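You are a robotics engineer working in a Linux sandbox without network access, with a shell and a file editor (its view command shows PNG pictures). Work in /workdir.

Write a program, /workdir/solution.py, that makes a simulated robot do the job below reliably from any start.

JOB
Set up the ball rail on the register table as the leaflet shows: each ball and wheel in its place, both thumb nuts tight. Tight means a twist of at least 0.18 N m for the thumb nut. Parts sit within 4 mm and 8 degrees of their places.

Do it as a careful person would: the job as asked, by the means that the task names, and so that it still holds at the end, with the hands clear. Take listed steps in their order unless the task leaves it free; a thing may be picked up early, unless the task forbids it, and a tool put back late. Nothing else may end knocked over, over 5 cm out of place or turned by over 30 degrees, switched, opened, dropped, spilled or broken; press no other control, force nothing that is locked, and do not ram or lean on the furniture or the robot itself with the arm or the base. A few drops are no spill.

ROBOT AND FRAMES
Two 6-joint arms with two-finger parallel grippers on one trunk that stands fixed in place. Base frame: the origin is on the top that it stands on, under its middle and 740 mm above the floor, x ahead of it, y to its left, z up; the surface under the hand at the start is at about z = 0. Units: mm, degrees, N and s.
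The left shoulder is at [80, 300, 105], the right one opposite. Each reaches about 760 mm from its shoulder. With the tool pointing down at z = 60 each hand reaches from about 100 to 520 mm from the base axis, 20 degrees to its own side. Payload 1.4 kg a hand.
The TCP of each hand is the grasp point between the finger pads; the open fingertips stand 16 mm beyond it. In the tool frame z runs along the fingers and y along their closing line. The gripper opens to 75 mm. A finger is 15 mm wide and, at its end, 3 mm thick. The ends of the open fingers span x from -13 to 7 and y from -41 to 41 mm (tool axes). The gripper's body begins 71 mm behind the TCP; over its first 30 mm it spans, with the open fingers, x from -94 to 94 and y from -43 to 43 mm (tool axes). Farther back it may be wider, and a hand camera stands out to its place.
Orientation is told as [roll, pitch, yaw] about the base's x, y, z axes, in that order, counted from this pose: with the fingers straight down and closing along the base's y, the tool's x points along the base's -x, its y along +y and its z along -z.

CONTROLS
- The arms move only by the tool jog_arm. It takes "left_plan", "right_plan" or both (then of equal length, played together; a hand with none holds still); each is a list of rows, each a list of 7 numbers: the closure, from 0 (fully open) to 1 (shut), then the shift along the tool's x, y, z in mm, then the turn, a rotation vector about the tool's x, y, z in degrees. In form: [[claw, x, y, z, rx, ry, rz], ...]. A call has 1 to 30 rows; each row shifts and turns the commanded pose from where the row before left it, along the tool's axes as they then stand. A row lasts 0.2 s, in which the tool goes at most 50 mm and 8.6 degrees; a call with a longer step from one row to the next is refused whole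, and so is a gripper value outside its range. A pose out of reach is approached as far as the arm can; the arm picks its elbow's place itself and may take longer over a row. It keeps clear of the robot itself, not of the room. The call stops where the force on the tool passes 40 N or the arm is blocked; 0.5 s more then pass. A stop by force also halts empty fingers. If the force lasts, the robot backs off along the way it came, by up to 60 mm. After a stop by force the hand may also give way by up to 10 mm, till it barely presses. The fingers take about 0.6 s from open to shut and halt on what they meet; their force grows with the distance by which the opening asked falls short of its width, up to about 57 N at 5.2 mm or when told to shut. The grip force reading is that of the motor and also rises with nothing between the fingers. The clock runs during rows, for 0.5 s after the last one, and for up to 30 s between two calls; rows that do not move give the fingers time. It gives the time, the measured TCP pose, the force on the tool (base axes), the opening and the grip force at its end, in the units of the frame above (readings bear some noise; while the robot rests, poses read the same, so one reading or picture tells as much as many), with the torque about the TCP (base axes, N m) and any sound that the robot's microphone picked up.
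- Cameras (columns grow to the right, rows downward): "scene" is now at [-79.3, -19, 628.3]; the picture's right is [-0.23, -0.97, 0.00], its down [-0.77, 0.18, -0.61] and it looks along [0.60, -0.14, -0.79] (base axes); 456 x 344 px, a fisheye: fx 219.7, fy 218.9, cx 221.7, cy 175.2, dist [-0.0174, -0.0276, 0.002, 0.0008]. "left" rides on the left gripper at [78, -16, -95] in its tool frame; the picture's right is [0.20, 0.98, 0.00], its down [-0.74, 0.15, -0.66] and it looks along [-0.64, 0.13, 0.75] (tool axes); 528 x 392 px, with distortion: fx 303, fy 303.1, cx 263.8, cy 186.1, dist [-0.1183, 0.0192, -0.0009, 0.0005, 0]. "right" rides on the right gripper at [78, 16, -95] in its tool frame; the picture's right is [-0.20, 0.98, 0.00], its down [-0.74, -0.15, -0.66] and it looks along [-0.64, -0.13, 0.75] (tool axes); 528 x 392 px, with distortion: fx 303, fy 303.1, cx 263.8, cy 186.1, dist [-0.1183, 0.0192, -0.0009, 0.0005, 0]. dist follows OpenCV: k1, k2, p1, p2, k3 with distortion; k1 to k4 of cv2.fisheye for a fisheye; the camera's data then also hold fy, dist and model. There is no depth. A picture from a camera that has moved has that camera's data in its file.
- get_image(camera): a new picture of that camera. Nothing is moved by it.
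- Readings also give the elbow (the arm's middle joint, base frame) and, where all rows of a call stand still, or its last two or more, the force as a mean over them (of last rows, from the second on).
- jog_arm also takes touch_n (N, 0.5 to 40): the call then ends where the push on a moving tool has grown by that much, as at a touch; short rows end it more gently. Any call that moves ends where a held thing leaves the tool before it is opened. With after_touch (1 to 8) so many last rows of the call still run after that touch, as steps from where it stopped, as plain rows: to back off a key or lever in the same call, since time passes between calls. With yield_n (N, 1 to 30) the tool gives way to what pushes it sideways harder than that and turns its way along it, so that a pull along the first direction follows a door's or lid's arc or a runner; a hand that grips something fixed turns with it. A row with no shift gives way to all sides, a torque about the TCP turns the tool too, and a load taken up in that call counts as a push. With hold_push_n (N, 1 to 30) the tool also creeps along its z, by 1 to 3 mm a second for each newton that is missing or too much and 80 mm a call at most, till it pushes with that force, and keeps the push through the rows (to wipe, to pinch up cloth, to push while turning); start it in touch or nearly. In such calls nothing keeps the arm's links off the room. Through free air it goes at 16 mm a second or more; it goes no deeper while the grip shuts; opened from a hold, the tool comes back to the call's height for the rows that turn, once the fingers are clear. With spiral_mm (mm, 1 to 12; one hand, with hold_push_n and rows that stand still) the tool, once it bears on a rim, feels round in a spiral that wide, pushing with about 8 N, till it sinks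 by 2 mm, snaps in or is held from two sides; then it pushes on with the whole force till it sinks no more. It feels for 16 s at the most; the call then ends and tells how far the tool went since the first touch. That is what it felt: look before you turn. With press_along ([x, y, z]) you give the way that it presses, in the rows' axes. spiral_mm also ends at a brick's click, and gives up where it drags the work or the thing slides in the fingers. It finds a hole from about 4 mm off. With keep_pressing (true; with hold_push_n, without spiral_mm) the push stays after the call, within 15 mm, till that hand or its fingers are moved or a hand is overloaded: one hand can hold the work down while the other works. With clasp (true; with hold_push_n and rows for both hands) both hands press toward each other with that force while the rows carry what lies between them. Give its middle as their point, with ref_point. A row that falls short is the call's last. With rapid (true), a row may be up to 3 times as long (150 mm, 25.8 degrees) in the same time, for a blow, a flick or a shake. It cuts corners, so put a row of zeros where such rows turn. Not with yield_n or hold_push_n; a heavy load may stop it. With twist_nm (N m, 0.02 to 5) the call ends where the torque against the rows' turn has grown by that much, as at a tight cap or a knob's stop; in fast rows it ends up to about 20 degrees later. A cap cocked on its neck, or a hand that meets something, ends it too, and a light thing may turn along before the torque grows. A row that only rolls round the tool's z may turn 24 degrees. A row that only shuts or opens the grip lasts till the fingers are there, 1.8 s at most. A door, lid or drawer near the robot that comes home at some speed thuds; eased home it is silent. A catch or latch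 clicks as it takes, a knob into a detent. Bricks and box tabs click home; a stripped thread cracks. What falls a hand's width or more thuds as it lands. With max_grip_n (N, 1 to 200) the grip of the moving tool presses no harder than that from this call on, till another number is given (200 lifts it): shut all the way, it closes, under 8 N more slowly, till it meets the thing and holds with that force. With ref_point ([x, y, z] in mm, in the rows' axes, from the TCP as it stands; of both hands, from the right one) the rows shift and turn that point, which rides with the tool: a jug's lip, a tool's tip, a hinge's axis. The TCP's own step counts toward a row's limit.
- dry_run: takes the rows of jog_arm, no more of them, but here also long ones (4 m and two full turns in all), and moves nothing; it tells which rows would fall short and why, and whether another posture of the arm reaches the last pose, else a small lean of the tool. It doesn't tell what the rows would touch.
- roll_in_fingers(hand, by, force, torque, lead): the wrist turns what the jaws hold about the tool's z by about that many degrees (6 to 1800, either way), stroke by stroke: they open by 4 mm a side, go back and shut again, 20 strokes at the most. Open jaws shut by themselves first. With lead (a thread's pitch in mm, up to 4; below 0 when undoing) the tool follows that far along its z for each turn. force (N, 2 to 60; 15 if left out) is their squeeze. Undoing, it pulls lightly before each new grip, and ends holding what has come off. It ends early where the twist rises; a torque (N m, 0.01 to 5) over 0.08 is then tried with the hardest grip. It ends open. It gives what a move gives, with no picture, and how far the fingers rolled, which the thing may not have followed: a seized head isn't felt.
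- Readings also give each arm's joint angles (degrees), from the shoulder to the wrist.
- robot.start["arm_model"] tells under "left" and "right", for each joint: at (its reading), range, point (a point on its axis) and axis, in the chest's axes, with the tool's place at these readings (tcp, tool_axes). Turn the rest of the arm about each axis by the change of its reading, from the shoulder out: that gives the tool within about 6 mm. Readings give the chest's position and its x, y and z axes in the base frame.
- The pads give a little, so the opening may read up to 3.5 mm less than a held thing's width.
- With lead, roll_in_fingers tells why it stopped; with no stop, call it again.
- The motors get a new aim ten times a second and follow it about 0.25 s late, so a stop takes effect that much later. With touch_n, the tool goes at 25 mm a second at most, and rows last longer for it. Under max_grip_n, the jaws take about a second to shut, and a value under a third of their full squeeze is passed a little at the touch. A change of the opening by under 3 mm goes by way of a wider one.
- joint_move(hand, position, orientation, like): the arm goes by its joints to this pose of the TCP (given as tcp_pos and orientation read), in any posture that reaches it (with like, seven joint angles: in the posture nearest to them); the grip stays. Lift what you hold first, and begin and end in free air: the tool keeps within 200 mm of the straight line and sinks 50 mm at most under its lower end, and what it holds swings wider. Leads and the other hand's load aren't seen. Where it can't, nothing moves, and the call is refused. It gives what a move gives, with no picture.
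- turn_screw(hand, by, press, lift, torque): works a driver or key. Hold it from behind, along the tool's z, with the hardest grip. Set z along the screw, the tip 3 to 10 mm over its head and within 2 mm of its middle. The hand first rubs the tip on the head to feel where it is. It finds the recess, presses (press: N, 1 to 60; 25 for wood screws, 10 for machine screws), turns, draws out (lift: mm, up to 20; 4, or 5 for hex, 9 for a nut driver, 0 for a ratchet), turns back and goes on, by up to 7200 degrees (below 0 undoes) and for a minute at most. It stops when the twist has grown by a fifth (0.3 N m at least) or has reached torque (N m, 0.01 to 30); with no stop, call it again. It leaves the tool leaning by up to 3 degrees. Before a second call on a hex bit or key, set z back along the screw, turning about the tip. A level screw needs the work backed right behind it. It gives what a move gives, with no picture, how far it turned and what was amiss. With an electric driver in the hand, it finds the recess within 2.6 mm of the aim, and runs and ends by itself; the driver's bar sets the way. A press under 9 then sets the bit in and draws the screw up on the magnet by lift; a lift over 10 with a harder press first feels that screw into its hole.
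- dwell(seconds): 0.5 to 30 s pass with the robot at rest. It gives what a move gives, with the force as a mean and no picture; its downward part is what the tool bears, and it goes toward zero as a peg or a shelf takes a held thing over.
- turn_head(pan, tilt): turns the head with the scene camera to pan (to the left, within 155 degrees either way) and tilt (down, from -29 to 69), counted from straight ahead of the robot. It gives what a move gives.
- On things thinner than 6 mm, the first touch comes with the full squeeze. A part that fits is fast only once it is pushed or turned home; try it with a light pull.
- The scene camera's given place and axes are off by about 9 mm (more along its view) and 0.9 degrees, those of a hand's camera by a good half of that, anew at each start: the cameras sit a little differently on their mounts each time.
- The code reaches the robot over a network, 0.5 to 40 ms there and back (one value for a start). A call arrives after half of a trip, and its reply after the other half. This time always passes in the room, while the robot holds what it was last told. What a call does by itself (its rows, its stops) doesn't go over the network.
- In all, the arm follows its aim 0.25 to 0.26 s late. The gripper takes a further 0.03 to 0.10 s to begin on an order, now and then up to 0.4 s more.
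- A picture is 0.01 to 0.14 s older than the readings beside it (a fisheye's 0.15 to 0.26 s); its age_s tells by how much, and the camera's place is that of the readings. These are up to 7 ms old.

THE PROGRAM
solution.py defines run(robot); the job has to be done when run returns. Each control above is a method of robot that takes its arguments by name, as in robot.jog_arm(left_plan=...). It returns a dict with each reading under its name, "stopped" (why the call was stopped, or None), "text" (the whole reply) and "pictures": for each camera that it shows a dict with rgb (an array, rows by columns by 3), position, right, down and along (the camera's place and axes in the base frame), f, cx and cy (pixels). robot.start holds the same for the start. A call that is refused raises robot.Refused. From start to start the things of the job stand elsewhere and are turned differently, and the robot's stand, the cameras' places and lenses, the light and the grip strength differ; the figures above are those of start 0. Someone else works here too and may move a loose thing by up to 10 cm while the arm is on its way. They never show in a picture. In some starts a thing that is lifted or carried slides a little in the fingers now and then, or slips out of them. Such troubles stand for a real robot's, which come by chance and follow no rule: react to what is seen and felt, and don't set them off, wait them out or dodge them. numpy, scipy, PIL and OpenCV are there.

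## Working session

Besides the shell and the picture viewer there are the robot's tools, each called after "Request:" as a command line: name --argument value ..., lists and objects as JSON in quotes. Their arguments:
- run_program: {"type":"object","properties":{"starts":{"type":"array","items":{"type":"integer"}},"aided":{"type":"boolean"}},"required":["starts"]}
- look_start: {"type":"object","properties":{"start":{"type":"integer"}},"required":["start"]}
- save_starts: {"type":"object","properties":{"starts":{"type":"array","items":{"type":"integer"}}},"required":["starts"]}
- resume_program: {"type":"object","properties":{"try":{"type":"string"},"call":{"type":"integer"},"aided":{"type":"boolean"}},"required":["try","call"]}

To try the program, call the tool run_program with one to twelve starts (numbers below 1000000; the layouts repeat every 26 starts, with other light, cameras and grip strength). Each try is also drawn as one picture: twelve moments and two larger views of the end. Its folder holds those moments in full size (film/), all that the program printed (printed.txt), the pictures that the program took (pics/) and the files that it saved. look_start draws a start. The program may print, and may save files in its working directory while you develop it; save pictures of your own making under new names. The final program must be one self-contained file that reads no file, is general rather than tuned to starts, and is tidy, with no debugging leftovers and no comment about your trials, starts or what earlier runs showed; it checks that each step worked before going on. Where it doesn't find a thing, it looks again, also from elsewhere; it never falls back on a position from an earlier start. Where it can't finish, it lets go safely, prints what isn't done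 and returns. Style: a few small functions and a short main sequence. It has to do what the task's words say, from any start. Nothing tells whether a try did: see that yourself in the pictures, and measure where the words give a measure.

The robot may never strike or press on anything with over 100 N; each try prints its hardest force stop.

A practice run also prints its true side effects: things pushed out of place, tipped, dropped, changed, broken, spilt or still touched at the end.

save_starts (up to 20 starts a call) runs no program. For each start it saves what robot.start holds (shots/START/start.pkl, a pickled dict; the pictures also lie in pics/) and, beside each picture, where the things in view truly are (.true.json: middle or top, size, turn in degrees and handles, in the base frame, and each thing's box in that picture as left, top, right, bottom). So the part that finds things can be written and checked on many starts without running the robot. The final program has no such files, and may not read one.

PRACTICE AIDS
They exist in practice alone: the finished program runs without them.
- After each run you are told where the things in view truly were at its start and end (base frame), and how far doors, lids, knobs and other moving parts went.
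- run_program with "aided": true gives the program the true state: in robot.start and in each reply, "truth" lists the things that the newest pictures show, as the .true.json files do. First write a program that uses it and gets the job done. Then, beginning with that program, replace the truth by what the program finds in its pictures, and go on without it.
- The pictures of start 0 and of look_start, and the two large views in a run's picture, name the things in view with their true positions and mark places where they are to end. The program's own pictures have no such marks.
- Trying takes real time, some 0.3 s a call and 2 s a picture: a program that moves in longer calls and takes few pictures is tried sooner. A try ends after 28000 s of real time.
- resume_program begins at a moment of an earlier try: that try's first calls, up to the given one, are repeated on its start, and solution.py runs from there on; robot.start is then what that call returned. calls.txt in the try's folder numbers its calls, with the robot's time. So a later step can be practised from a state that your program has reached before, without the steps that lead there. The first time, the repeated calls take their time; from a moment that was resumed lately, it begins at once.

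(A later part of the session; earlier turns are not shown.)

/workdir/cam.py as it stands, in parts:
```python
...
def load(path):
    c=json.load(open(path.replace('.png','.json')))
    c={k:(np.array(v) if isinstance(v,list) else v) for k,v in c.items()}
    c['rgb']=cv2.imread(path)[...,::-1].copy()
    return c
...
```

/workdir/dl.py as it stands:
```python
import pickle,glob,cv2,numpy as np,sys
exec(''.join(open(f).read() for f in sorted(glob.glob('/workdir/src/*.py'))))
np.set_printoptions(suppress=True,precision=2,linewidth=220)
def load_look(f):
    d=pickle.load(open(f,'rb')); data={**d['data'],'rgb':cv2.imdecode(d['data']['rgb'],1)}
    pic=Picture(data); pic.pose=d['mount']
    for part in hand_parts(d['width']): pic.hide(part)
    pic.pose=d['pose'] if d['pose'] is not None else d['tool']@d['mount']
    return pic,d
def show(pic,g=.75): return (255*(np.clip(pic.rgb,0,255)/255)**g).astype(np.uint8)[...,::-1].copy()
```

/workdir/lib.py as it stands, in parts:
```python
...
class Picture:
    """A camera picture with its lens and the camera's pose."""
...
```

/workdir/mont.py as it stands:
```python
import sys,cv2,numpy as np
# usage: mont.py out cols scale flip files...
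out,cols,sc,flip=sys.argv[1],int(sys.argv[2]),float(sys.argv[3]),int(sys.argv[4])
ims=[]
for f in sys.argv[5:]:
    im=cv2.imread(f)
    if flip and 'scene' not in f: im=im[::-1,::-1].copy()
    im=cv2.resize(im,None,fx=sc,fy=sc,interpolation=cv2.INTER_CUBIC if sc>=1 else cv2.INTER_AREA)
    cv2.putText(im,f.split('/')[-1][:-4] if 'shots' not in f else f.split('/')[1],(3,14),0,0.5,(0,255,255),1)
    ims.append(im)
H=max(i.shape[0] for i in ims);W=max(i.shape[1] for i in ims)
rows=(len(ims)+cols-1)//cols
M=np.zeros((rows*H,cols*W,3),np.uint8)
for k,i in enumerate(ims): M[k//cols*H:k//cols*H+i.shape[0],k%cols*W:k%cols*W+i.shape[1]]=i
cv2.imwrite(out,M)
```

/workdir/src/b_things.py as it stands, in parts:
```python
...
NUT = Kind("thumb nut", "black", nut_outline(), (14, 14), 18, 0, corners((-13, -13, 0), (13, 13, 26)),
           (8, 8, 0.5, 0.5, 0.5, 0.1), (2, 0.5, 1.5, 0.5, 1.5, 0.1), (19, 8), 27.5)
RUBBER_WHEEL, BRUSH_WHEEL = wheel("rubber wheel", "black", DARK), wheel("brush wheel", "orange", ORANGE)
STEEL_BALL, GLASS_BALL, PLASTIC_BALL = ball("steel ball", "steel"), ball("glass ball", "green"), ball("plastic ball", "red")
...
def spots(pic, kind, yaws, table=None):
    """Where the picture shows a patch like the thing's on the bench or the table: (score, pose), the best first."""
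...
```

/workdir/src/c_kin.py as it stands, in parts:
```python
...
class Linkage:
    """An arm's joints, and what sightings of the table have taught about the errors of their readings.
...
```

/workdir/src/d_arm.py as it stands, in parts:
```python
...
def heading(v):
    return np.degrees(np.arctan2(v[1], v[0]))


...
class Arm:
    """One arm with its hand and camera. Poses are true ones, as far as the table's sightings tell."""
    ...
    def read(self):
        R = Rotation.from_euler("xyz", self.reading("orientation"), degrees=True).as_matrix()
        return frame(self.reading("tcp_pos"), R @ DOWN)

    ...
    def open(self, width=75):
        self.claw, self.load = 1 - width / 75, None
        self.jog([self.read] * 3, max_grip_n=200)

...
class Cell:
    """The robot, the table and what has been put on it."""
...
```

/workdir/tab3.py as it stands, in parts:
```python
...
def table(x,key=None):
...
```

View /workdir/v/a.png

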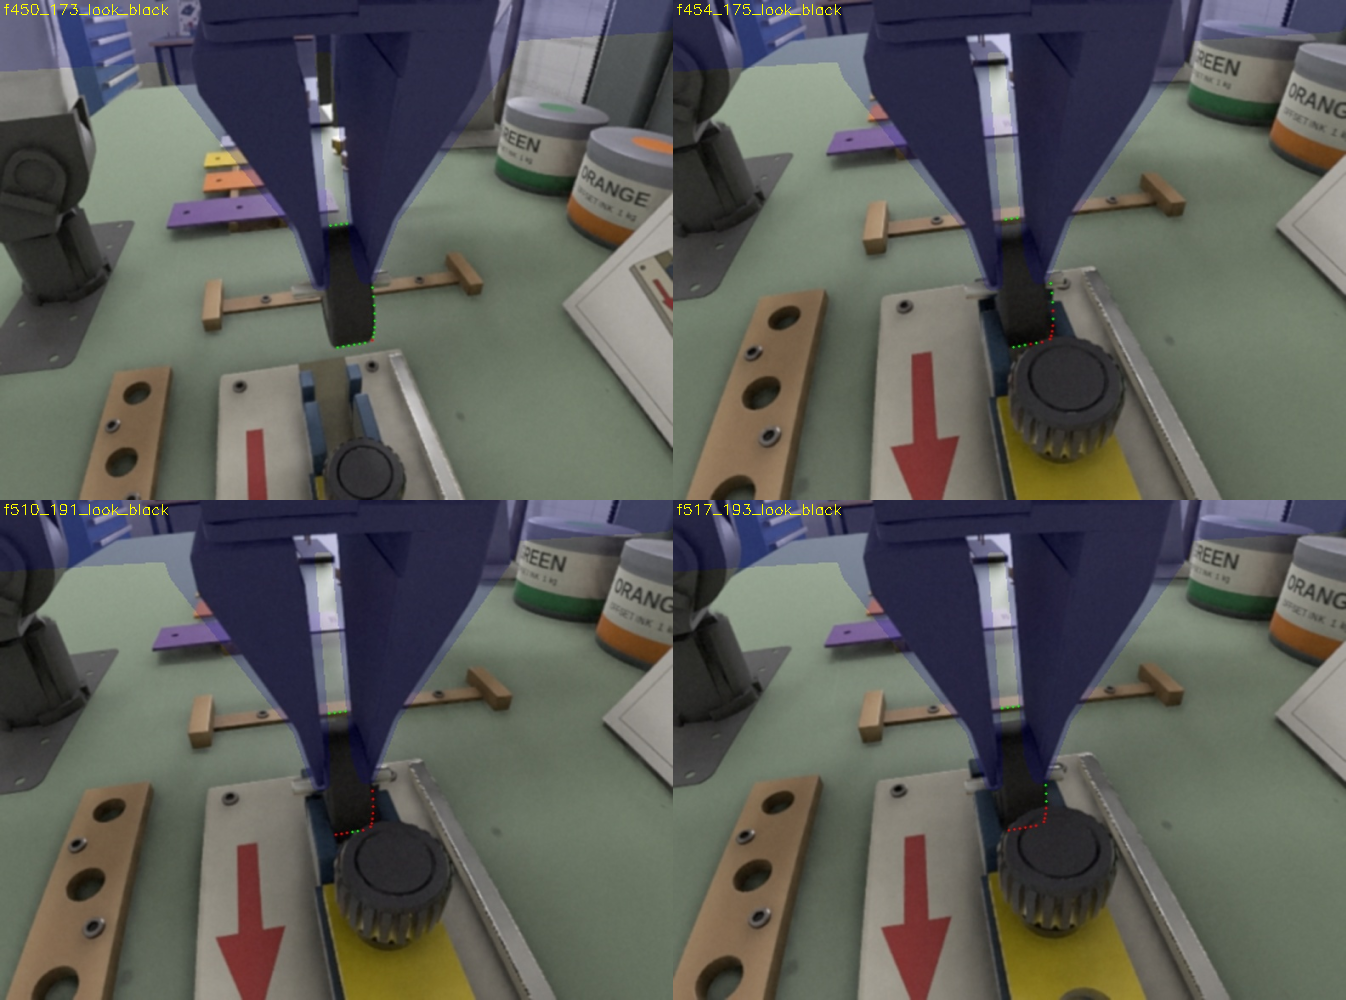

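```bash
cd /workdir; cat > t1.py <<'E'
exec(open('dl.py').read())
import sys
def load_cp(path):
    d=pickle.load(open(path,'rb')); cell=Cell.__new__(Cell); cell.view=Picture.__new__(Picture); cell.view.__dict__.update(d['view']); cell.state=d['state']; cell.__dict__.update(d['cell']); cell.arms=[]
    kinds={k.name:k for k in globals().values() if isinstance(k,Kind)}
    for a in d['arms']:
        arm=Arm.__new__(Arm); arm.cell=cell; arm.linkage=Linkage(cell.state['arm_model'][a['side']],cell.state['chest position'])
        arm.linkage.sightings=a.pop('sightings'); arm.__dict__.update(a); arm.load=kinds.get(a['load']); cell.arms.append(arm)
    return cell
if __name__=='__main__':
  for r in ('023_start0','023_start2'):
    for k in (1,8):
        cell=load_cp(f'runs/{r}/cp_{k}.pkl')
        for kind in (NUT,RUBBER_WHEEL,BRUSH_WHEEL,STEEL_BALL,GLASS_BALL,PLASTIC_BALL):
            print(r,k,kind.name,[(round(float(s),2),*T[:2,3].astype(int).tolist()) for s,T in spots(cell.view,kind,[heading(cell.table[:,1])],cell.table)[:9]])
        im=show(cell.view); im[cell.view.hidden>0]//=2
        cv2.imwrite(f'v/o_{r}_{k}.png',im)
E
python3 t1.py; python3 mont.py v/a.png 2 1.6 0 v/o_023_start0_1.png v/o_023_start0_8.png v/o_023_start2_1.png v/o_023_start2_8.png; sed -n '/checkpoint 8/,/checkpoint 9/p' runs/023_start0/printed.txt | head -40; grep -E "^\[3[1-4][0-9]\]" runs/023_start0/moves.txt | cut -c1-120
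```

```text
023_start0 1 thumb nut [(0.81, 338, 150), (0.75, 346, 58), (0.57, 520, -416), (0.51, 346, -236), (0.43, 390, 596), (0.33, 758, -590), (0.31, 654, -530), (0.24, 530, 404), (0.23, 22, -398)]
023_start0 1 rubber wheel [(0.56, 330, 146), (0.5, 338, -232), (0.49, 338, 58), (0.44, 510, -412), (0.37, 380, 584), (0.28, 638, -512), (0.24, 622, -364), (0.23, 622, -472), (0.23, 620, -436)]
023_start0 1 brush wheel [(0.47, 336, -154), (0.37, 244, 420), (0.22, 16, -382), (0.22, 320, 352), (0.22, 16, -196), (0.22, 90, 194), (0.22, 16, 194), (0.2, 650, 302), (0.2, 84, -192)]
023_start0 1 steel ball [(0.53, 146, 124), (0.53, 248, -150), (0.48, 284, 148), (0.44, 280, -228), (0.42, 250, 72), (0.42, 288, 112), (0.4, 286, -64), (0.4, 284, -154), (0.4, 286, -34)]
023_start0 1 glass ball [(0.52, 140, -262), (0.5, 144, 162), (0.49, 524, 366), (0.22, 330, 352), (0.22, 20, -400), (0.22, 20, -192), (0.22, 94, 190), (0.22, 176, -94), (0.22, 16, 192)]
023_start0 1 plastic ball [(0.72, 206, 82), (0.72, 142, -220), (0.6, 142, -140), (0.24, 206, 112), (0.22, 330, 352), (0.22, 20, -400), (0.22, 20, -192), (0.22, 94, 190), (0.22, 16, 192)]
023_start0 8 thumb nut [(0.75, 346, 58), (0.57, 520, -416), (0.51, 346, -236), (0.43, 390, 596), (0.33, 758, -590), (0.31, 654, -530), (0.25, 354, 166), (0.24, 530, 404), (0.24, 320, 152)]
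023_start0 8 rubber wheel [(0.5, 338, -232), (0.49, 338, 58), (0.44, 510, -412), (0.37, 380, 584), (0.28, 638, -512), (0.27, 344, 156), (0.27, 312, 150), (0.24, 622, -364), (0.23, 622, -472)]
023_start0 8 brush wheel [(0.47, 336, -154), (0.37, 244, 420), (0.27, 344, 156), (0.27, 312, 150), (0.22, 16, -382), (0.22, 320, 352), (0.22, 16, -196), (0.22, 90, 194), (0.22, 16, 194)]
023_start0 8 steel ball [(0.53, 248, -150), (0.48, 284, 148), (0.44, 280, -228), (0.42, 250, 72), (0.42, 288, 112), (0.4, 286, -64), (0.4, 284, -154), (0.4, 286, -34), (0.37, 286, 26)]
023_start0 8 glass ball [(0.49, 524, 366), (0.24, 358, 168), (0.23, 142, -278), (0.23, 320, 148), (0.22, 330, 352), (0.22, 20, -400), (0.22, 20, -192), (0.22, 94, 190), (0.22, 176, -94)]
023_start0 8 plastic ball [(0.72, 206, 82), (0.24, 206, 112), (0.24, 358, 168), (0.23, 142, -278), (0.23, 320, 148), (0.22, 330, 352), (0.22, 20, -400), (0.22, 20, -192), (0.22, 94, 190)]
023_start2 1 thumb nut [(0.79, 438, -34), (0.77, 416, 126), (0.56, 408, -300), (0.45, 550, -426), (0.41, 382, 604), (0.31, 758, -582), (0.28, 716, -558), (0.23, 174, -94), (0.23, 94, -192)]
023_start2 1 rubber wheel [(0.52, 406, 120), (0.51, 426, -32), (0.48, 398, -294), (0.37, 534, -418), (0.35, 370, 586), (0.3, 758, -578), (0.28, 696, -538), (0.23, 170, -84), (0.23, 92, -196)]
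023_start2 1 brush wheel [(0.45, 398, -216), (0.45, 298, 382), (0.38, 226, 384), (0.34, 568, 222), (0.27, 728, 252), (0.23, 170, -84), (0.23, 92, -196), (0.22, 18, -382), (0.22, 16, -196)]
023_start2 1 steel ball [(0.53, 198, 70), (0.45, 312, 20), (0.35, 198, -640), (0.33, 90, -424), (0.33, 262, -30), (0.31, 262, -64), (0.31, 758, 590), (0.3, 336, -294), (0.3, 488, -322)]
023_start2 1 glass ball [(0.62, 196, -326), (0.52, 578, 374), (0.52, 198, 112), (0.47, 592, 322), (0.23, 174, -96), (0.23, 96, -192), (0.23, 18, -192), (0.22, 20, -400), (0.22, 96, 190)]
023_start2 1 plastic ball [(0.77, 262, 30), (0.73, 198, 26), (0.72, 198, -284), (0.68, 196, -200), (0.23, 174, -96), (0.23, 96, -192), (0.23, 18, -192), (0.22, 20, -400), (0.22, 96, 190)]
023_start2 8 thumb nut [(0.79, 438, -32), (0.56, 304, 74), (0.55, 408, -300), (0.43, 552, 438), (0.43, 554, -430), (0.34, 758, -582), (0.33, 322, -272), (0.29, 292, -238), (0.27, 716, -558)]
023_start2 8 rubber wheel [(0.51, 426, -32), (0.47, 398, -292), (0.41, 290, 66), (0.4, 538, 430), (0.34, 540, -424), (0.29, 282, -54), (0.29, 696, -538), (0.29, 284, -234), (0.27, 378, 120)]
023_start2 8 brush wheel [(0.46, 398, -216), (0.44, 292, 382), (0.38, 226, 384), (0.31, 570, 224), (0.27, 378, 120), (0.27, 728, 252), (0.25, 414, 120), (0.24, 98, 186), (0.23, 170, -84)]
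023_start2 8 steel ball [(0.61, 336, 72), (0.51, 336, -286), (0.41, 282, -218), (0.41, 260, -28), (0.4, 196, -640), (0.4, 282, -248), (0.39, 282, -162), (0.38, 282, -188), (0.38, 340, 44)]
023_start2 8 glass ball [(0.51, 576, 368), (0.48, 578, 344), (0.46, 590, 324), (0.24, 388, 114), (0.23, 428, 116), (0.23, 104, 182), (0.23, 174, -96), (0.23, 334, -340), (0.23, 96, -192)]
023_start2 8 plastic ball [(0.78, 262, 30), (0.24, 388, 114), (0.23, 428, 116), (0.23, 104, 182), (0.23, 174, -96), (0.23, 334, -340), (0.23, 96, -192), (0.23, 18, -192), (0.22, 20, -400)]
#### checkpoint 8 call 310 t=514.4 real=936
   [313] fit examine_black n=154 share 0.07 step [ 8.92 -0.96  0.01  0.01  0.    0.  ]
   [313] fit examine_black n=154 share 0.06 step [ 1.72 -3.46  0.02  0.    0.   -0.  ]
   [313] fit examine_black n=154 share 0.04 step [-0.26 -0.12 -0.    0.    0.   -0.  ]
   [317] fit examine_black n=154 share 0.07 step [ 5.88 -0.52  0.   -0.    0.    0.  ]
   [317] fit examine_black n=154 share 0.04 step [-1.21  1.59 -0.01 -0.    0.    0.  ]
   [317] fit examine_black n=154 share 0.04 step [-10.29  -6.56   0.04   0.01  -0.01  -0.  ]
   [318] ! right hand out of reach, approached as far as the arm can: row 7 (row 7: the arm would meet the robot's body; short by 9.0 mm and 4.0 degrees)
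   [319] fit examine_black n=154 share 0.13 step [-0.33  7.41 -0.03 -0.01 -0.01 -0.  ]
   [319] fit examine_black n=154 share 0.15 step [-0.33 -0.91  0.01  0.01  0.01  0.  ]
   [319] fit examine_black n=154 share 0.15 step [ 0.64  2.11 -0.01 -0.    0.01 -0.  ]
   [320] ! right hand out of reach, approached as far as the arm can: row 8 (row 8: the arm would meet the robot's body; short by 5.0 mm and 2.0 degrees)
   [321] fit examine_black n=154 share 0.25 step [ 1.54 -2.82 -0.    0.   -0.    0.  ]
   [321] fit examine_black n=154 share 0.10 step [ 7.6  10.17 -0.05 -0.01  0.01  0.  ]
   [321] fit examine_black n=154 share 0.12 step [ 1.42  0.03 -0.01 -0.01 -0.01  0.  ]
   [326] fit examine_black n=154 share 0.06 step [ 9.29 -6.8   0.02  0.01  0.01  0.  ]
   [326] fit examine_black n=154 share 0.01 step [ 0.12 -1.07  0.    0.    0.   -0.  ]
   [330] fit examine_black n=154 share 0.06 step [ 9.34  1.65 -0.   -0.    0.01  0.  ]
   [335] fit examine_black n=154 share 0.26 step [ 0.87  3.26 -0.04 -0.01  0.01 -0.  ]
   [335] fit examine_black n=154 share 0.18 step [-0.13  0.11 -0.02 -0.01  0.    0.  ]
   [335] fit examine_black n=154 share 0.04 step [-6.54  8.97 -0.02 -0.01 -0.01 -0.  ]
   [339] fit examine_black n=154 share 0.06 step [ 0.49  2.05 -0.01 -0.    0.    0.  ]
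   [339] fit examine_black n=154 share 0.03 step [11.37  5.83 -0.04 -0.    0.02  0.  ]
   [339] fit examine_black n=154 share 0.40 step [-5.6   5.12 -0.02 -0.   -0.01 -0.  ]
   [342] fit sight n=2160 share 0.58 step [ 0.03 -0.57 -0.04 -0.13  0.1  -0.15]
   [345] fit sight n=2160 share 0.67 step [ 0.02  0.22 -0.06 -0.04  0.04  0.44]
   [345] fit examine_black n=154 share 0.68 step [-5.26  5.78  0.07 -0.04 -0.02  0.  ]
   [346] choose_grip ('right', 'thumb nut', array([348.22,  62.74,   0.07]), 'lean 0 roll -90')
   [348] fit sight n=2160 share 0.43 step [-0.67  1.27 -1.3  -0.43  0.13 -0.11]
   [348] fit pick_black n=154 share 0.73 step [-1.28  1.37  0.27 -0.06  0.18  0.  ]
   [358] fit look_black n=154 share 0.51 step [-0.32  0.22  0.73 -0.02  0.01 -0.  ]
   [358] fit sight n=2160 share 0.54 step [ 0.    0.74  0.16 -0.01  0.1   0.36]
   [361] wiggle (2.5, array([ 246.85, -151.45,   50.36]))
   [364] fit look_black n=154 share 0.53 step [-0.15  0.05  0.21 -0.   -0.16  0.  ]
   [364] fit sight n=2160 share 0.55 step [ 0.2  -0.29 -0.09 -0.11  0.1   0.2 ]
   [367] lower [-1.24  0.22  0.63  0.06  0.08  0.18]
   [371] fit sight n=2160 share 0.51 step [ 0.28  0.03  0.19  0.06  0.09 -0.12]
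   [371] fit in_place_black n=154 share 0.75 step [-0.42  0.21 -0.24  0.21 -0.28  0.  ]
   [371] in_place ('thumb nut', True)
#### checkpoint 9 call 371 t=588.9 real=1068
[311] l travel<park goal [290. 370. 115.] [0. 0. 0.] miss [ 2.6 -0.4  0.9  0.1  0.2 -0.6] F [-2.5 -0.5 -1.3] w 74.9
[312] r travel<look_at goal [  -5.2 -467.9  100. ] [  0.   0. -21.] miss [ 0.1  1.6 -0.4  0.3 -0.  -0.1] F [-1.3 -1.9  1
[314] r travel<park goal [ 290. -370.  115.] [0. 0. 0.] miss [ 0.7 -0.8 -1.4 -0.4  0.2  0.2] F [-4.9  0.  -1.8] w 74.9
[316] r travel<look_at goal [  -5.2 -467.9  100. ] [  0.   0. -21.] miss [-1.4  1.7  0.5  0.4 -0.1 -0.2] F [-0.1 -0.2 -0
[318] r travel<look_at goal [  -2.5 -131.4  100. ] [  -0.   -0. -160.] miss [   5.8  270.5   -0.3    0.8   -0.9 -107.9] 
[320] r travel<look_at goal [ 102.  -125.1  100. ] [  0.   0. 167.] miss [ 115.1  254.1    1.8    1.7   -1.4 -108.2] F [
[322] r travel<park goal [ 290. -370.  115.] [0. 0. 0.] miss [ 0.9 -0.8  0.3 -0.3  0.2  0.2] F [-5.3  0.2 -2.8] w 74.9
[323] l travel<look_at goal [229.2 361.4 100. ] [ 0.  0. 20.] miss [-1.6 -1.9 -1.1  0.1 -0.   0.3] F [2.7 0.1 1.5] w 74.
[325] l travel<look_at goal [292.1 327.6 100. ] [0. 0. 7.] miss [ 2.2  0.4  1.   0.  -0.2 -0.2] F [-2.3  0.4 -1.4] w 74.
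[327] l travel<look_at goal [360.8 409.2 100. ] [ 0.  0. 20.] miss [-0.3  0.3 -1.  -0.3  0.4  0.5] F [-3.1 -1.4 -1. ] w 
[329] l travel<look_at goal [374.  361.8 100. ] [ 0.  0. 11.] miss [-0.5 -1.3 -2.1  0.3 -0.1 -0.6] F [1.4 1.2 1.4] w 74.
[331] l travel<park goal [290. 370. 115.] [0. 0. 0.] miss [-1.3  1.5  2.1  0.4 -0.1  0.2] F [-0.5 -0.9 -0.6] w 74.9
[332] r travel<look_at goal [ 229.2 -361.8  100. ] [  0.   0. -20.] miss [-0.9 -0.7 -1.8 -0.1 -0.  -0.2] F [-1.5  1.8 -1
[334] r travel<look_at goal [ 326.3 -249.7  100. ] [ 0.  0. 11.] miss [ 0.2  1.2  1.3 -0.2 -0.   0.5] F [-3.2 -0.4 -1.1]
[336] r travel<look_at goal [ 360.8 -409.6  100. ] [  0.   0. -20.] miss [-0.8 -1.3 -1.2  0.3  0.4 -0.5] F [-2.3  1.6 -1
[338] r travel<look_at goal [ 373.9 -362.8  100. ] [  0.   0. -11.] miss [ 0.5  2.7  0.4 -0.  -0.2  0.3] F [-7.   1.4 -3
[340] r travel<park goal [ 290. -370.  115.] [0. 0. 0.] miss [-2.  -4.3  0.7 -0.   0.1 -0.2] F [-4.   0.4 -0.6] w 74.9
[341] l travel<look_at goal [229.2 238.2 100. ] [  0.   0. -20.] miss [-0.7 -0.2  0.4 -0.2  0.1  0.2] F [3.9 0.7 1.9] w 
[343] l travel<park goal [290. 370. 115.] [0. 0. 0.] miss [ 3.9 -0.9  0.1 -0.1 -0.1 -0.3] F [-1.8 -0.6 -1.3] w 74.9
[344] r travel<look_at goal [243.9 -38.3 100. ] [ 0.  0. 55.] miss [-0.8  1.7 -1.  -0.1  0.2  0.2] F [-0.8 -1.   0.3] w 
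[347] r travel<pick goal [348.2  62.7  62.1] [  0.   0. -38.] miss [ 1.5 -1.9 -1.8 -0.1  0.2 -0.4] F [-0.6 -0.6  0.7] w 
```

View /workdir/v/a.png

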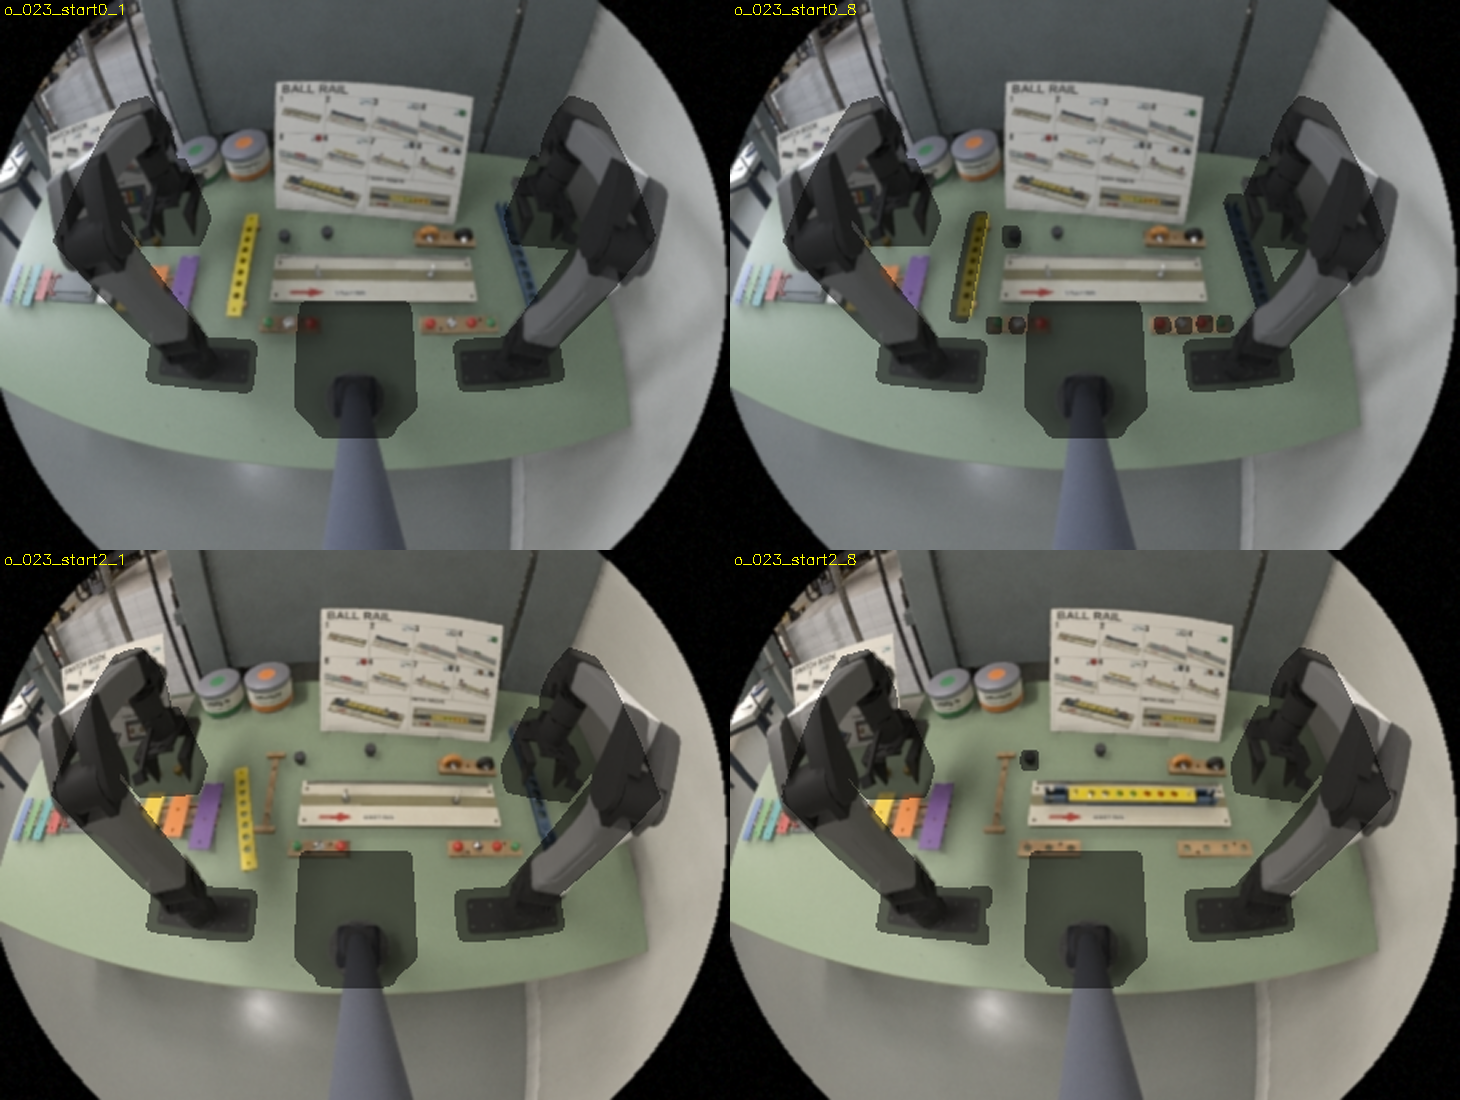

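```bash
cd /workdir; sed -n '252,275p;298,312p' runs/023_start0/calls.txt | cut -c1-160; grep -E "^\[2(0[0-9]|1[0-9]|2[0-9]|3[0-5])\]" runs/023_start2/moves.txt | cut -c1-200
```

```text
252 325.9 s get_image
253 327.3 s jog_arm
254 328.6 s jog_arm
255 329.6 s jog_arm
256 331.3 s jog_arm
257 338.1 s jog_arm
258 339.8 s jog_arm
259 346.1 s jog_arm
260 347.0 s jog_arm
261 348.7 s jog_arm
262 354.3 s jog_arm
263 356.0 s jog_arm
264 362.3 s jog_arm
265 364.0 s jog_arm
266 371.6 s jog_arm
267 373.3 s jog_arm
268 379.6 s jog_arm
269 381.4 s jog_arm
270 387.4 s jog_arm
271 388.7 s jog_arm
272 394.9 s jog_arm
273 396.6 s jog_arm
274 403.4 s jog_arm
275 405.1 s jog_arm
298 489.0 s jog_arm
299 495.2 s jog_arm
300 496.9 s jog_arm
301 505.1 s jog_arm
302 505.8 s jog_arm
303 506.5 s jog_arm
304 507.2 s jog_arm
305 507.9 s jog_arm
306 508.7 s jog_arm
307 510.2 s jog_arm
308 511.3 s jog_arm
309 514.4 s jog_arm
310 514.4 s get_image
311 516.9 s jog_arm
312 519.6 s jog_arm
[200] r travel<park goal [ 290. -370.  115.] [0. 0. 0.] miss [ 2.6 -1.3 -0.9 -0.   0.5  0.3] F [-1.6  0.8 -0.9] w 74.9
[201] l travel<look_at goal [251.  236.3 100. ] [  0.   0. -18.] miss [-0.6  0.9 -1.5  0.1 -0.1  0.3] F [ 3.5 -0.5  1.6] w 74.5
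[204] l travel<pick goal [269.8 232.1  49.4] [ 0. -1. 14.] miss [ 0.2  0.1 -1.2  0.3  0.2 -0.3] F [-0.7  0.7  0.1] w 74.5
[207] l move<pick goal [270.3 233.9  35.6] [-0. -0. 14.] miss [ 0.7  0.3  0.7 -0.5 -0.1 -0. ] F [-0.8 -0.2  0.7] w 43.7
[208] l move<pick goal [270.3 233.7  15.6] [-0. -0. 14.] miss [-1.6 -1.  -0.6 -0.1  0.1 -0.1] F [-0.5  0.   0.4] w 43.7
[209] l settle<move goal [270.3 233.7  15.6] [-0. -0. 14.] miss [-1.3 -0.6 -0.7  0.1  0.2 -0. ] F [ 0.9 -0.3  3.4] w 43.7
[210] l settle<move goal [270.3 233.7  15.6] [-0. -0. 14.] miss [-0.9 -0.2 -0.7  0.1  0.4  0.1] F [ 1.8 -0.3  3.1] w 43.7
[212] l move<pick goal [270.2 234.9  40. ] [-0. -0. 14.] miss [ 2.7 -1.1  5.8 -0.1 -0.6 -0. ] F [ 1.8 -0.1 -2.3] w 29.6
[213] l settle<move goal [270.2 234.9  40. ] [-0. -0. 14.] miss [-1.6  1.6 -1.4  0.5  0.2  0. ] F [ 2.9  0.2 -0.1] w 29.6
[214] l move<carry goal [271.9 233.   68.9] [ 0. -0. 14.] miss [ 1.9  0.4  1.5  0.6 -0.6 -0.1] F [-0.4  1.1 -2.7] w 29.6
[217] l carry<put_bar goal [299.  -97.2  86.6] [ -0.  -0. -90.] miss [ -1.9 -35.   -0.7   0.1   0.4   0.1] F [-1.5  3.3 -1.6] w 29.6
[218] l move<lower goal [299.  -97.2  70.6] [ -0.  -0. -90.] miss [ -0.7 -25.1  -8.4   0.2   0.4   0.1] F [-0.8  2.6 -2. ] w 29.6
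[219] l settle<move goal [299.  -97.2  70.6] [ -0.  -0. -90.] miss [  0.8 -19.7  -3.1   0.2   0.3   0.2] F [ 4.6 -7.   0.5] w 29.6
[221] l settle<lower goal [298.9 -96.9  70.8] [  0.  -0. -90.] miss [  0.1 -16.4  -4.7   0.8   0.3   0.2] F [ 0.4  1.2 -0.8] w 29.6
[222] l lower<g goal [298.9 -96.9  56.8] [  0.  -0. -90.] miss [  1.4  -9.7 -10.    0.5   0.5  -0.2] F [-0.2  2.7  0.9] w 29.6
[224] l move<lower goal [298.9 -96.9  70.8] [  0.  -0. -90.] miss [ 0.5 -7.4  4.   0.9  1.1 -0.1] F [0.1 1.4 2.2] w 29.6
[225] l settle<move goal [298.9 -96.9  70.8] [  0.  -0. -90.] miss [ 0.8 -7.1  4.   0.8  1.1 -0. ] F [-0.4  2.8  0.8] w 29.6
[227] l settle<lower goal [298.9 -96.7  70.7] [ -0.  -1. -90.] miss [ 0.8 -6.4  3.7 -0.   1.  -0.1] F [-1.1  2.6  0.7] w 29.6
[228] l lower<g goal [298.9 -96.7  56.7] [ -0.  -1. -90.] miss [-0.1 -2.4 -9.6  0.4  0.7 -0.1] F [-2.6  6.3  2.2] w 29.6
[230] l lower<g goal [297.8 -98.6  45.6] [ -1.  -2. -89.] miss [  0.5   0.1 -12.4   0.9   0.5  -0. ] F [ 2.4 -3.4  9.2] w 29.6
[232] l move<let_go goal [296.8 -96.   93.2] [ -2.  -7. -89.] miss [ 3.1  3.  25.2 -1.4 -1.6 -0.4] F [ 3.8 -7.3  1.8] w 40.7
[233] l settle<move goal [296.8 -96.   93.2] [ -2.  -7. -89.] miss [ 0.1  1.  -2.1  0.3 -0.2 -0.1] F [ 4.3 -6.9  2.1] w 40.7
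[234] l travel<look_at goal [225.2  26.2 100. ] [  0.   0. -59.] miss [ 0.2 -0.3  1.5 -0.   0.2  0.4] F [ 2.7 -4.2  1.7] w 74.5
```

```bash
cd /workdir; cat > t2.py <<'E'
import json,glob
for s in range(20):
    things={}
    for f in sorted(glob.glob(f'shots/{s}/pics/*.true.json')):
        d=json.load(open(f))
        d=d if isinstance(d,list) else d.get('things',d)
        for t in d:
            if t['name'] in('ball rail','keeper bar','thumb nut','rubber wheel','register table','brush wheel'):
                things[(t['name'],tuple(round(v) for v in t.get('middle',t.get('top'))))]=t.get('turn')
    print(s,'; '.join(f'{k[0][:6]} {k[1]} {v}' for k,v in sorted(things.items())))
E
python3 t2.py || (ls shots/0 shots/0/pics; head -c 600 shots/0/pics/*scene.true.json)
```

```text
shots/0:
pics
start.pkl

shots/0/pics:
000_left.json
000_left.png
000_left.true.json
000_right.json
000_right.png
000_right.true.json
000_scene.json
000_scene.png
000_scene.true.json
{"time_s": 0.0, "things": [{"name": "ball rail", "centre": [288.0, -379.0, 13.0], "size": [358.0, 34.0, 26.0], "yaw": 4.0, "tilt": 0, "foot_top_z": [0.0, 26.0], "box": [270, 151, 302, 207]}, {"name": "keeper bar", "centre": [285.0, 240.0, 15.0], "size": [256.0, 30.0, 6.0], "yaw": 0.0, "tilt": 0, "foot_top_z": [12.0, 18.0], "box": [114, 188, 133, 256]}, {"name": "steel ball", "centre": [147.0, 125.0, 16.0], "size": [22.0, 22.0, 22.0], "yaw": -90.0, "tilt": 0, "foot_top_z": [5.0, 27.0], "box": [155, 250, 162, 257]}, {"name": "glass ball", "centre": [147.0, 167.0, 16.0], "size": [22.0, 22.0, 22.0Traceback (most recent call last):
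  File "/workdir/t2.py", line 9, in <module>
    things[(t['name'],tuple(round(v) for v in t.get('middle',t.get('top'))))]=t.get('turn')
                                              ~~~~~^^^^^^^^^^^^^^^^^^^^^^^
TypeError: 'NoneType' object is not iterable
```

```bash
cd /workdir; sed -i "s/t.get('middle',t.get('top'))/t['centre']/; s/t.get('turn')/t['yaw']/" t2.py; python3 t2.py
```

```text
0 ball r (288, -379, 13) 4.0; brush  (353, -161, 22) -90.0; keeper (285, 240, 15) 0.0; rubber (353, -241, 22) -90.0; thumb  (349, 155, 13) -157.0; thumb  (358, 62, 13) 164.0
1 ball r (312, -358, 13) 1.0; brush  (353, -161, 22) -90.0; keeper (265, 291, 3) 8.0; rubber (353, -241, 22) -90.0; thumb  (361, 78, 13) -171.0; thumb  (364, 140, 13) 162.0
2 ball r (363, -411, 13) 0.0; brush  (403, -211, 22) -90.0; keeper (275, 240, 3) 14.0; rubber (403, -291, 22) -90.0; thumb  (416, 131, 13) -169.0; thumb  (440, -27, 13) -164.0
3 ball r (233, -379, 13) 0.0; brush  (353, -161, 22) -90.0; keeper (263, 287, 3) 6.0; rubber (353, -241, 22) -90.0; thumb  (351, 176, 13) 178.0; thumb  (358, 119, 13) -148.0
4 ball r (296, -365, 13) 9.0; brush  (353, -161, 22) -90.0; keeper (285, 240, 15) 0.0; rubber (353, -241, 22) -90.0; thumb  (331, 188, 13) -170.0; thumb  (378, 40, 13) -154.0
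5 ball r (307, -414, 13) 16.0; brush  (403, -211, 22) -90.0; keeper (278, 234, 3) 4.0; rubber (403, -291, 22) -90.0; thumb  (393, 124, 13) 170.0; thumb  (401, 24, 13) 163.0
6 ball r (306, -357, 13) -12.0; brush  (353, -161, 22) -90.0; keeper (268, 237, 15) 2.0; rubber (353, -241, 22) -90.0; thumb  (343, 58, 13) 160.0; thumb  (357, 186, 13) 173.0
7 ball r (417, -328, 13) -9.0; brush  (353, -161, 22) -90.0; keeper (285, 240, 15) 0.0; rubber (353, -241, 22) -90.0; thumb  (345, 166, 13) 155.0; thumb  (368, 69, 13) -161.0
8 ball r (280, -374, 13) 4.0; brush  (353, -161, 22) -90.0; keeper (285, 240, 15) 0.0; rubber (353, -241, 22) -90.0; thumb  (355, 155, 13) 176.0; thumb  (364, 84, 13) -166.0
9 ball r (354, -374, 13) -10.0; brush  (353, -161, 22) -90.0; keeper (285, 240, 15) 0.0; rubber (353, -241, 22) -90.0; thumb  (352, 98, 13) -160.0; thumb  (384, 180, 13) -144.0
10 ball r (387, -353, 13) 6.0; brush  (353, -161, 22) -90.0; keeper (285, 240, 15) 0.0; rubber (353, -241, 22) -90.0; thumb  (353, 60, 13) -176.0; thumb  (373, 173, 13) -144.0
11 ball r (501, -330, 13) -8.0; brush  (403, -161, 22) -90.0; keeper (335, 240, 15) 0.0; rubber (403, -241, 22) -90.0; thumb  (400, 80, 13) 173.0; thumb  (443, 185, 13) 175.0
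12 ball r (387, -348, 13) 5.0; brush  (353, -161, 22) -90.0; keeper (285, 240, 15) 0.0; rubber (353, -241, 22) -90.0; thumb  (364, 143, 13) -172.0; thumb  (375, 12, 13) 173.0
13 ball r (291, -372, 13) 2.0; brush  (353, -161, 22) -90.0; keeper (248, 288, 3) 1.0; rubber (353, -241, 22) -90.0; thumb  (356, 86, 13) 172.0; thumb  (371, 151, 13) 173.0
14 ball r (364, -351, 13) -5.0; brush  (403, -161, 22) -90.0; keeper (376, 283, 3) -5.0; rubber (403, -241, 22) -90.0; thumb  (410, 3, 13) -177.0; thumb  (432, 198, 13) 169.0
15 ball r (314, -425, 13) 9.0; brush  (403, -211, 22) -90.0; keeper (335, 190, 15) 0.0; rubber (403, -291, 22) -90.0; thumb  (439, 58, 13) 152.0; thumb  (449, 1, 13) 175.0
16 ball r (356, -357, 13) 9.0; brush  (353, -161, 22) -90.0; keeper (285, 240, 15) 0.0; rubber (353, -241, 22) -90.0; thumb  (341, 60, 13) 177.0; thumb  (384, 151, 13) 158.0
17 ball r (399, -392, 13) 6.0; brush  (403, -211, 22) -90.0; keeper (353, 234, 3) -3.0; rubber (403, -291, 22) -90.0; thumb  (399, 105, 13) -172.0; thumb  (409, -3, 13) 163.0
18 ball r (356, -324, 13) 1.0; brush  (353, -161, 22) -90.0; keeper (285, 240, 15) 0.0; rubber (353, -241, 22) -90.0; thumb  (368, 95, 13) 143.0; thumb  (374, 158, 13) -158.0
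19 ball r (355, -355, 13) -16.0; brush  (353, -161, 22) -90.0; keeper (292, 291, 3) -6.0; rubber (353, -241, 22) -90.0; thumb  (360, 9, 13) -173.0; thumb  (371, 195, 13) -163.0
```

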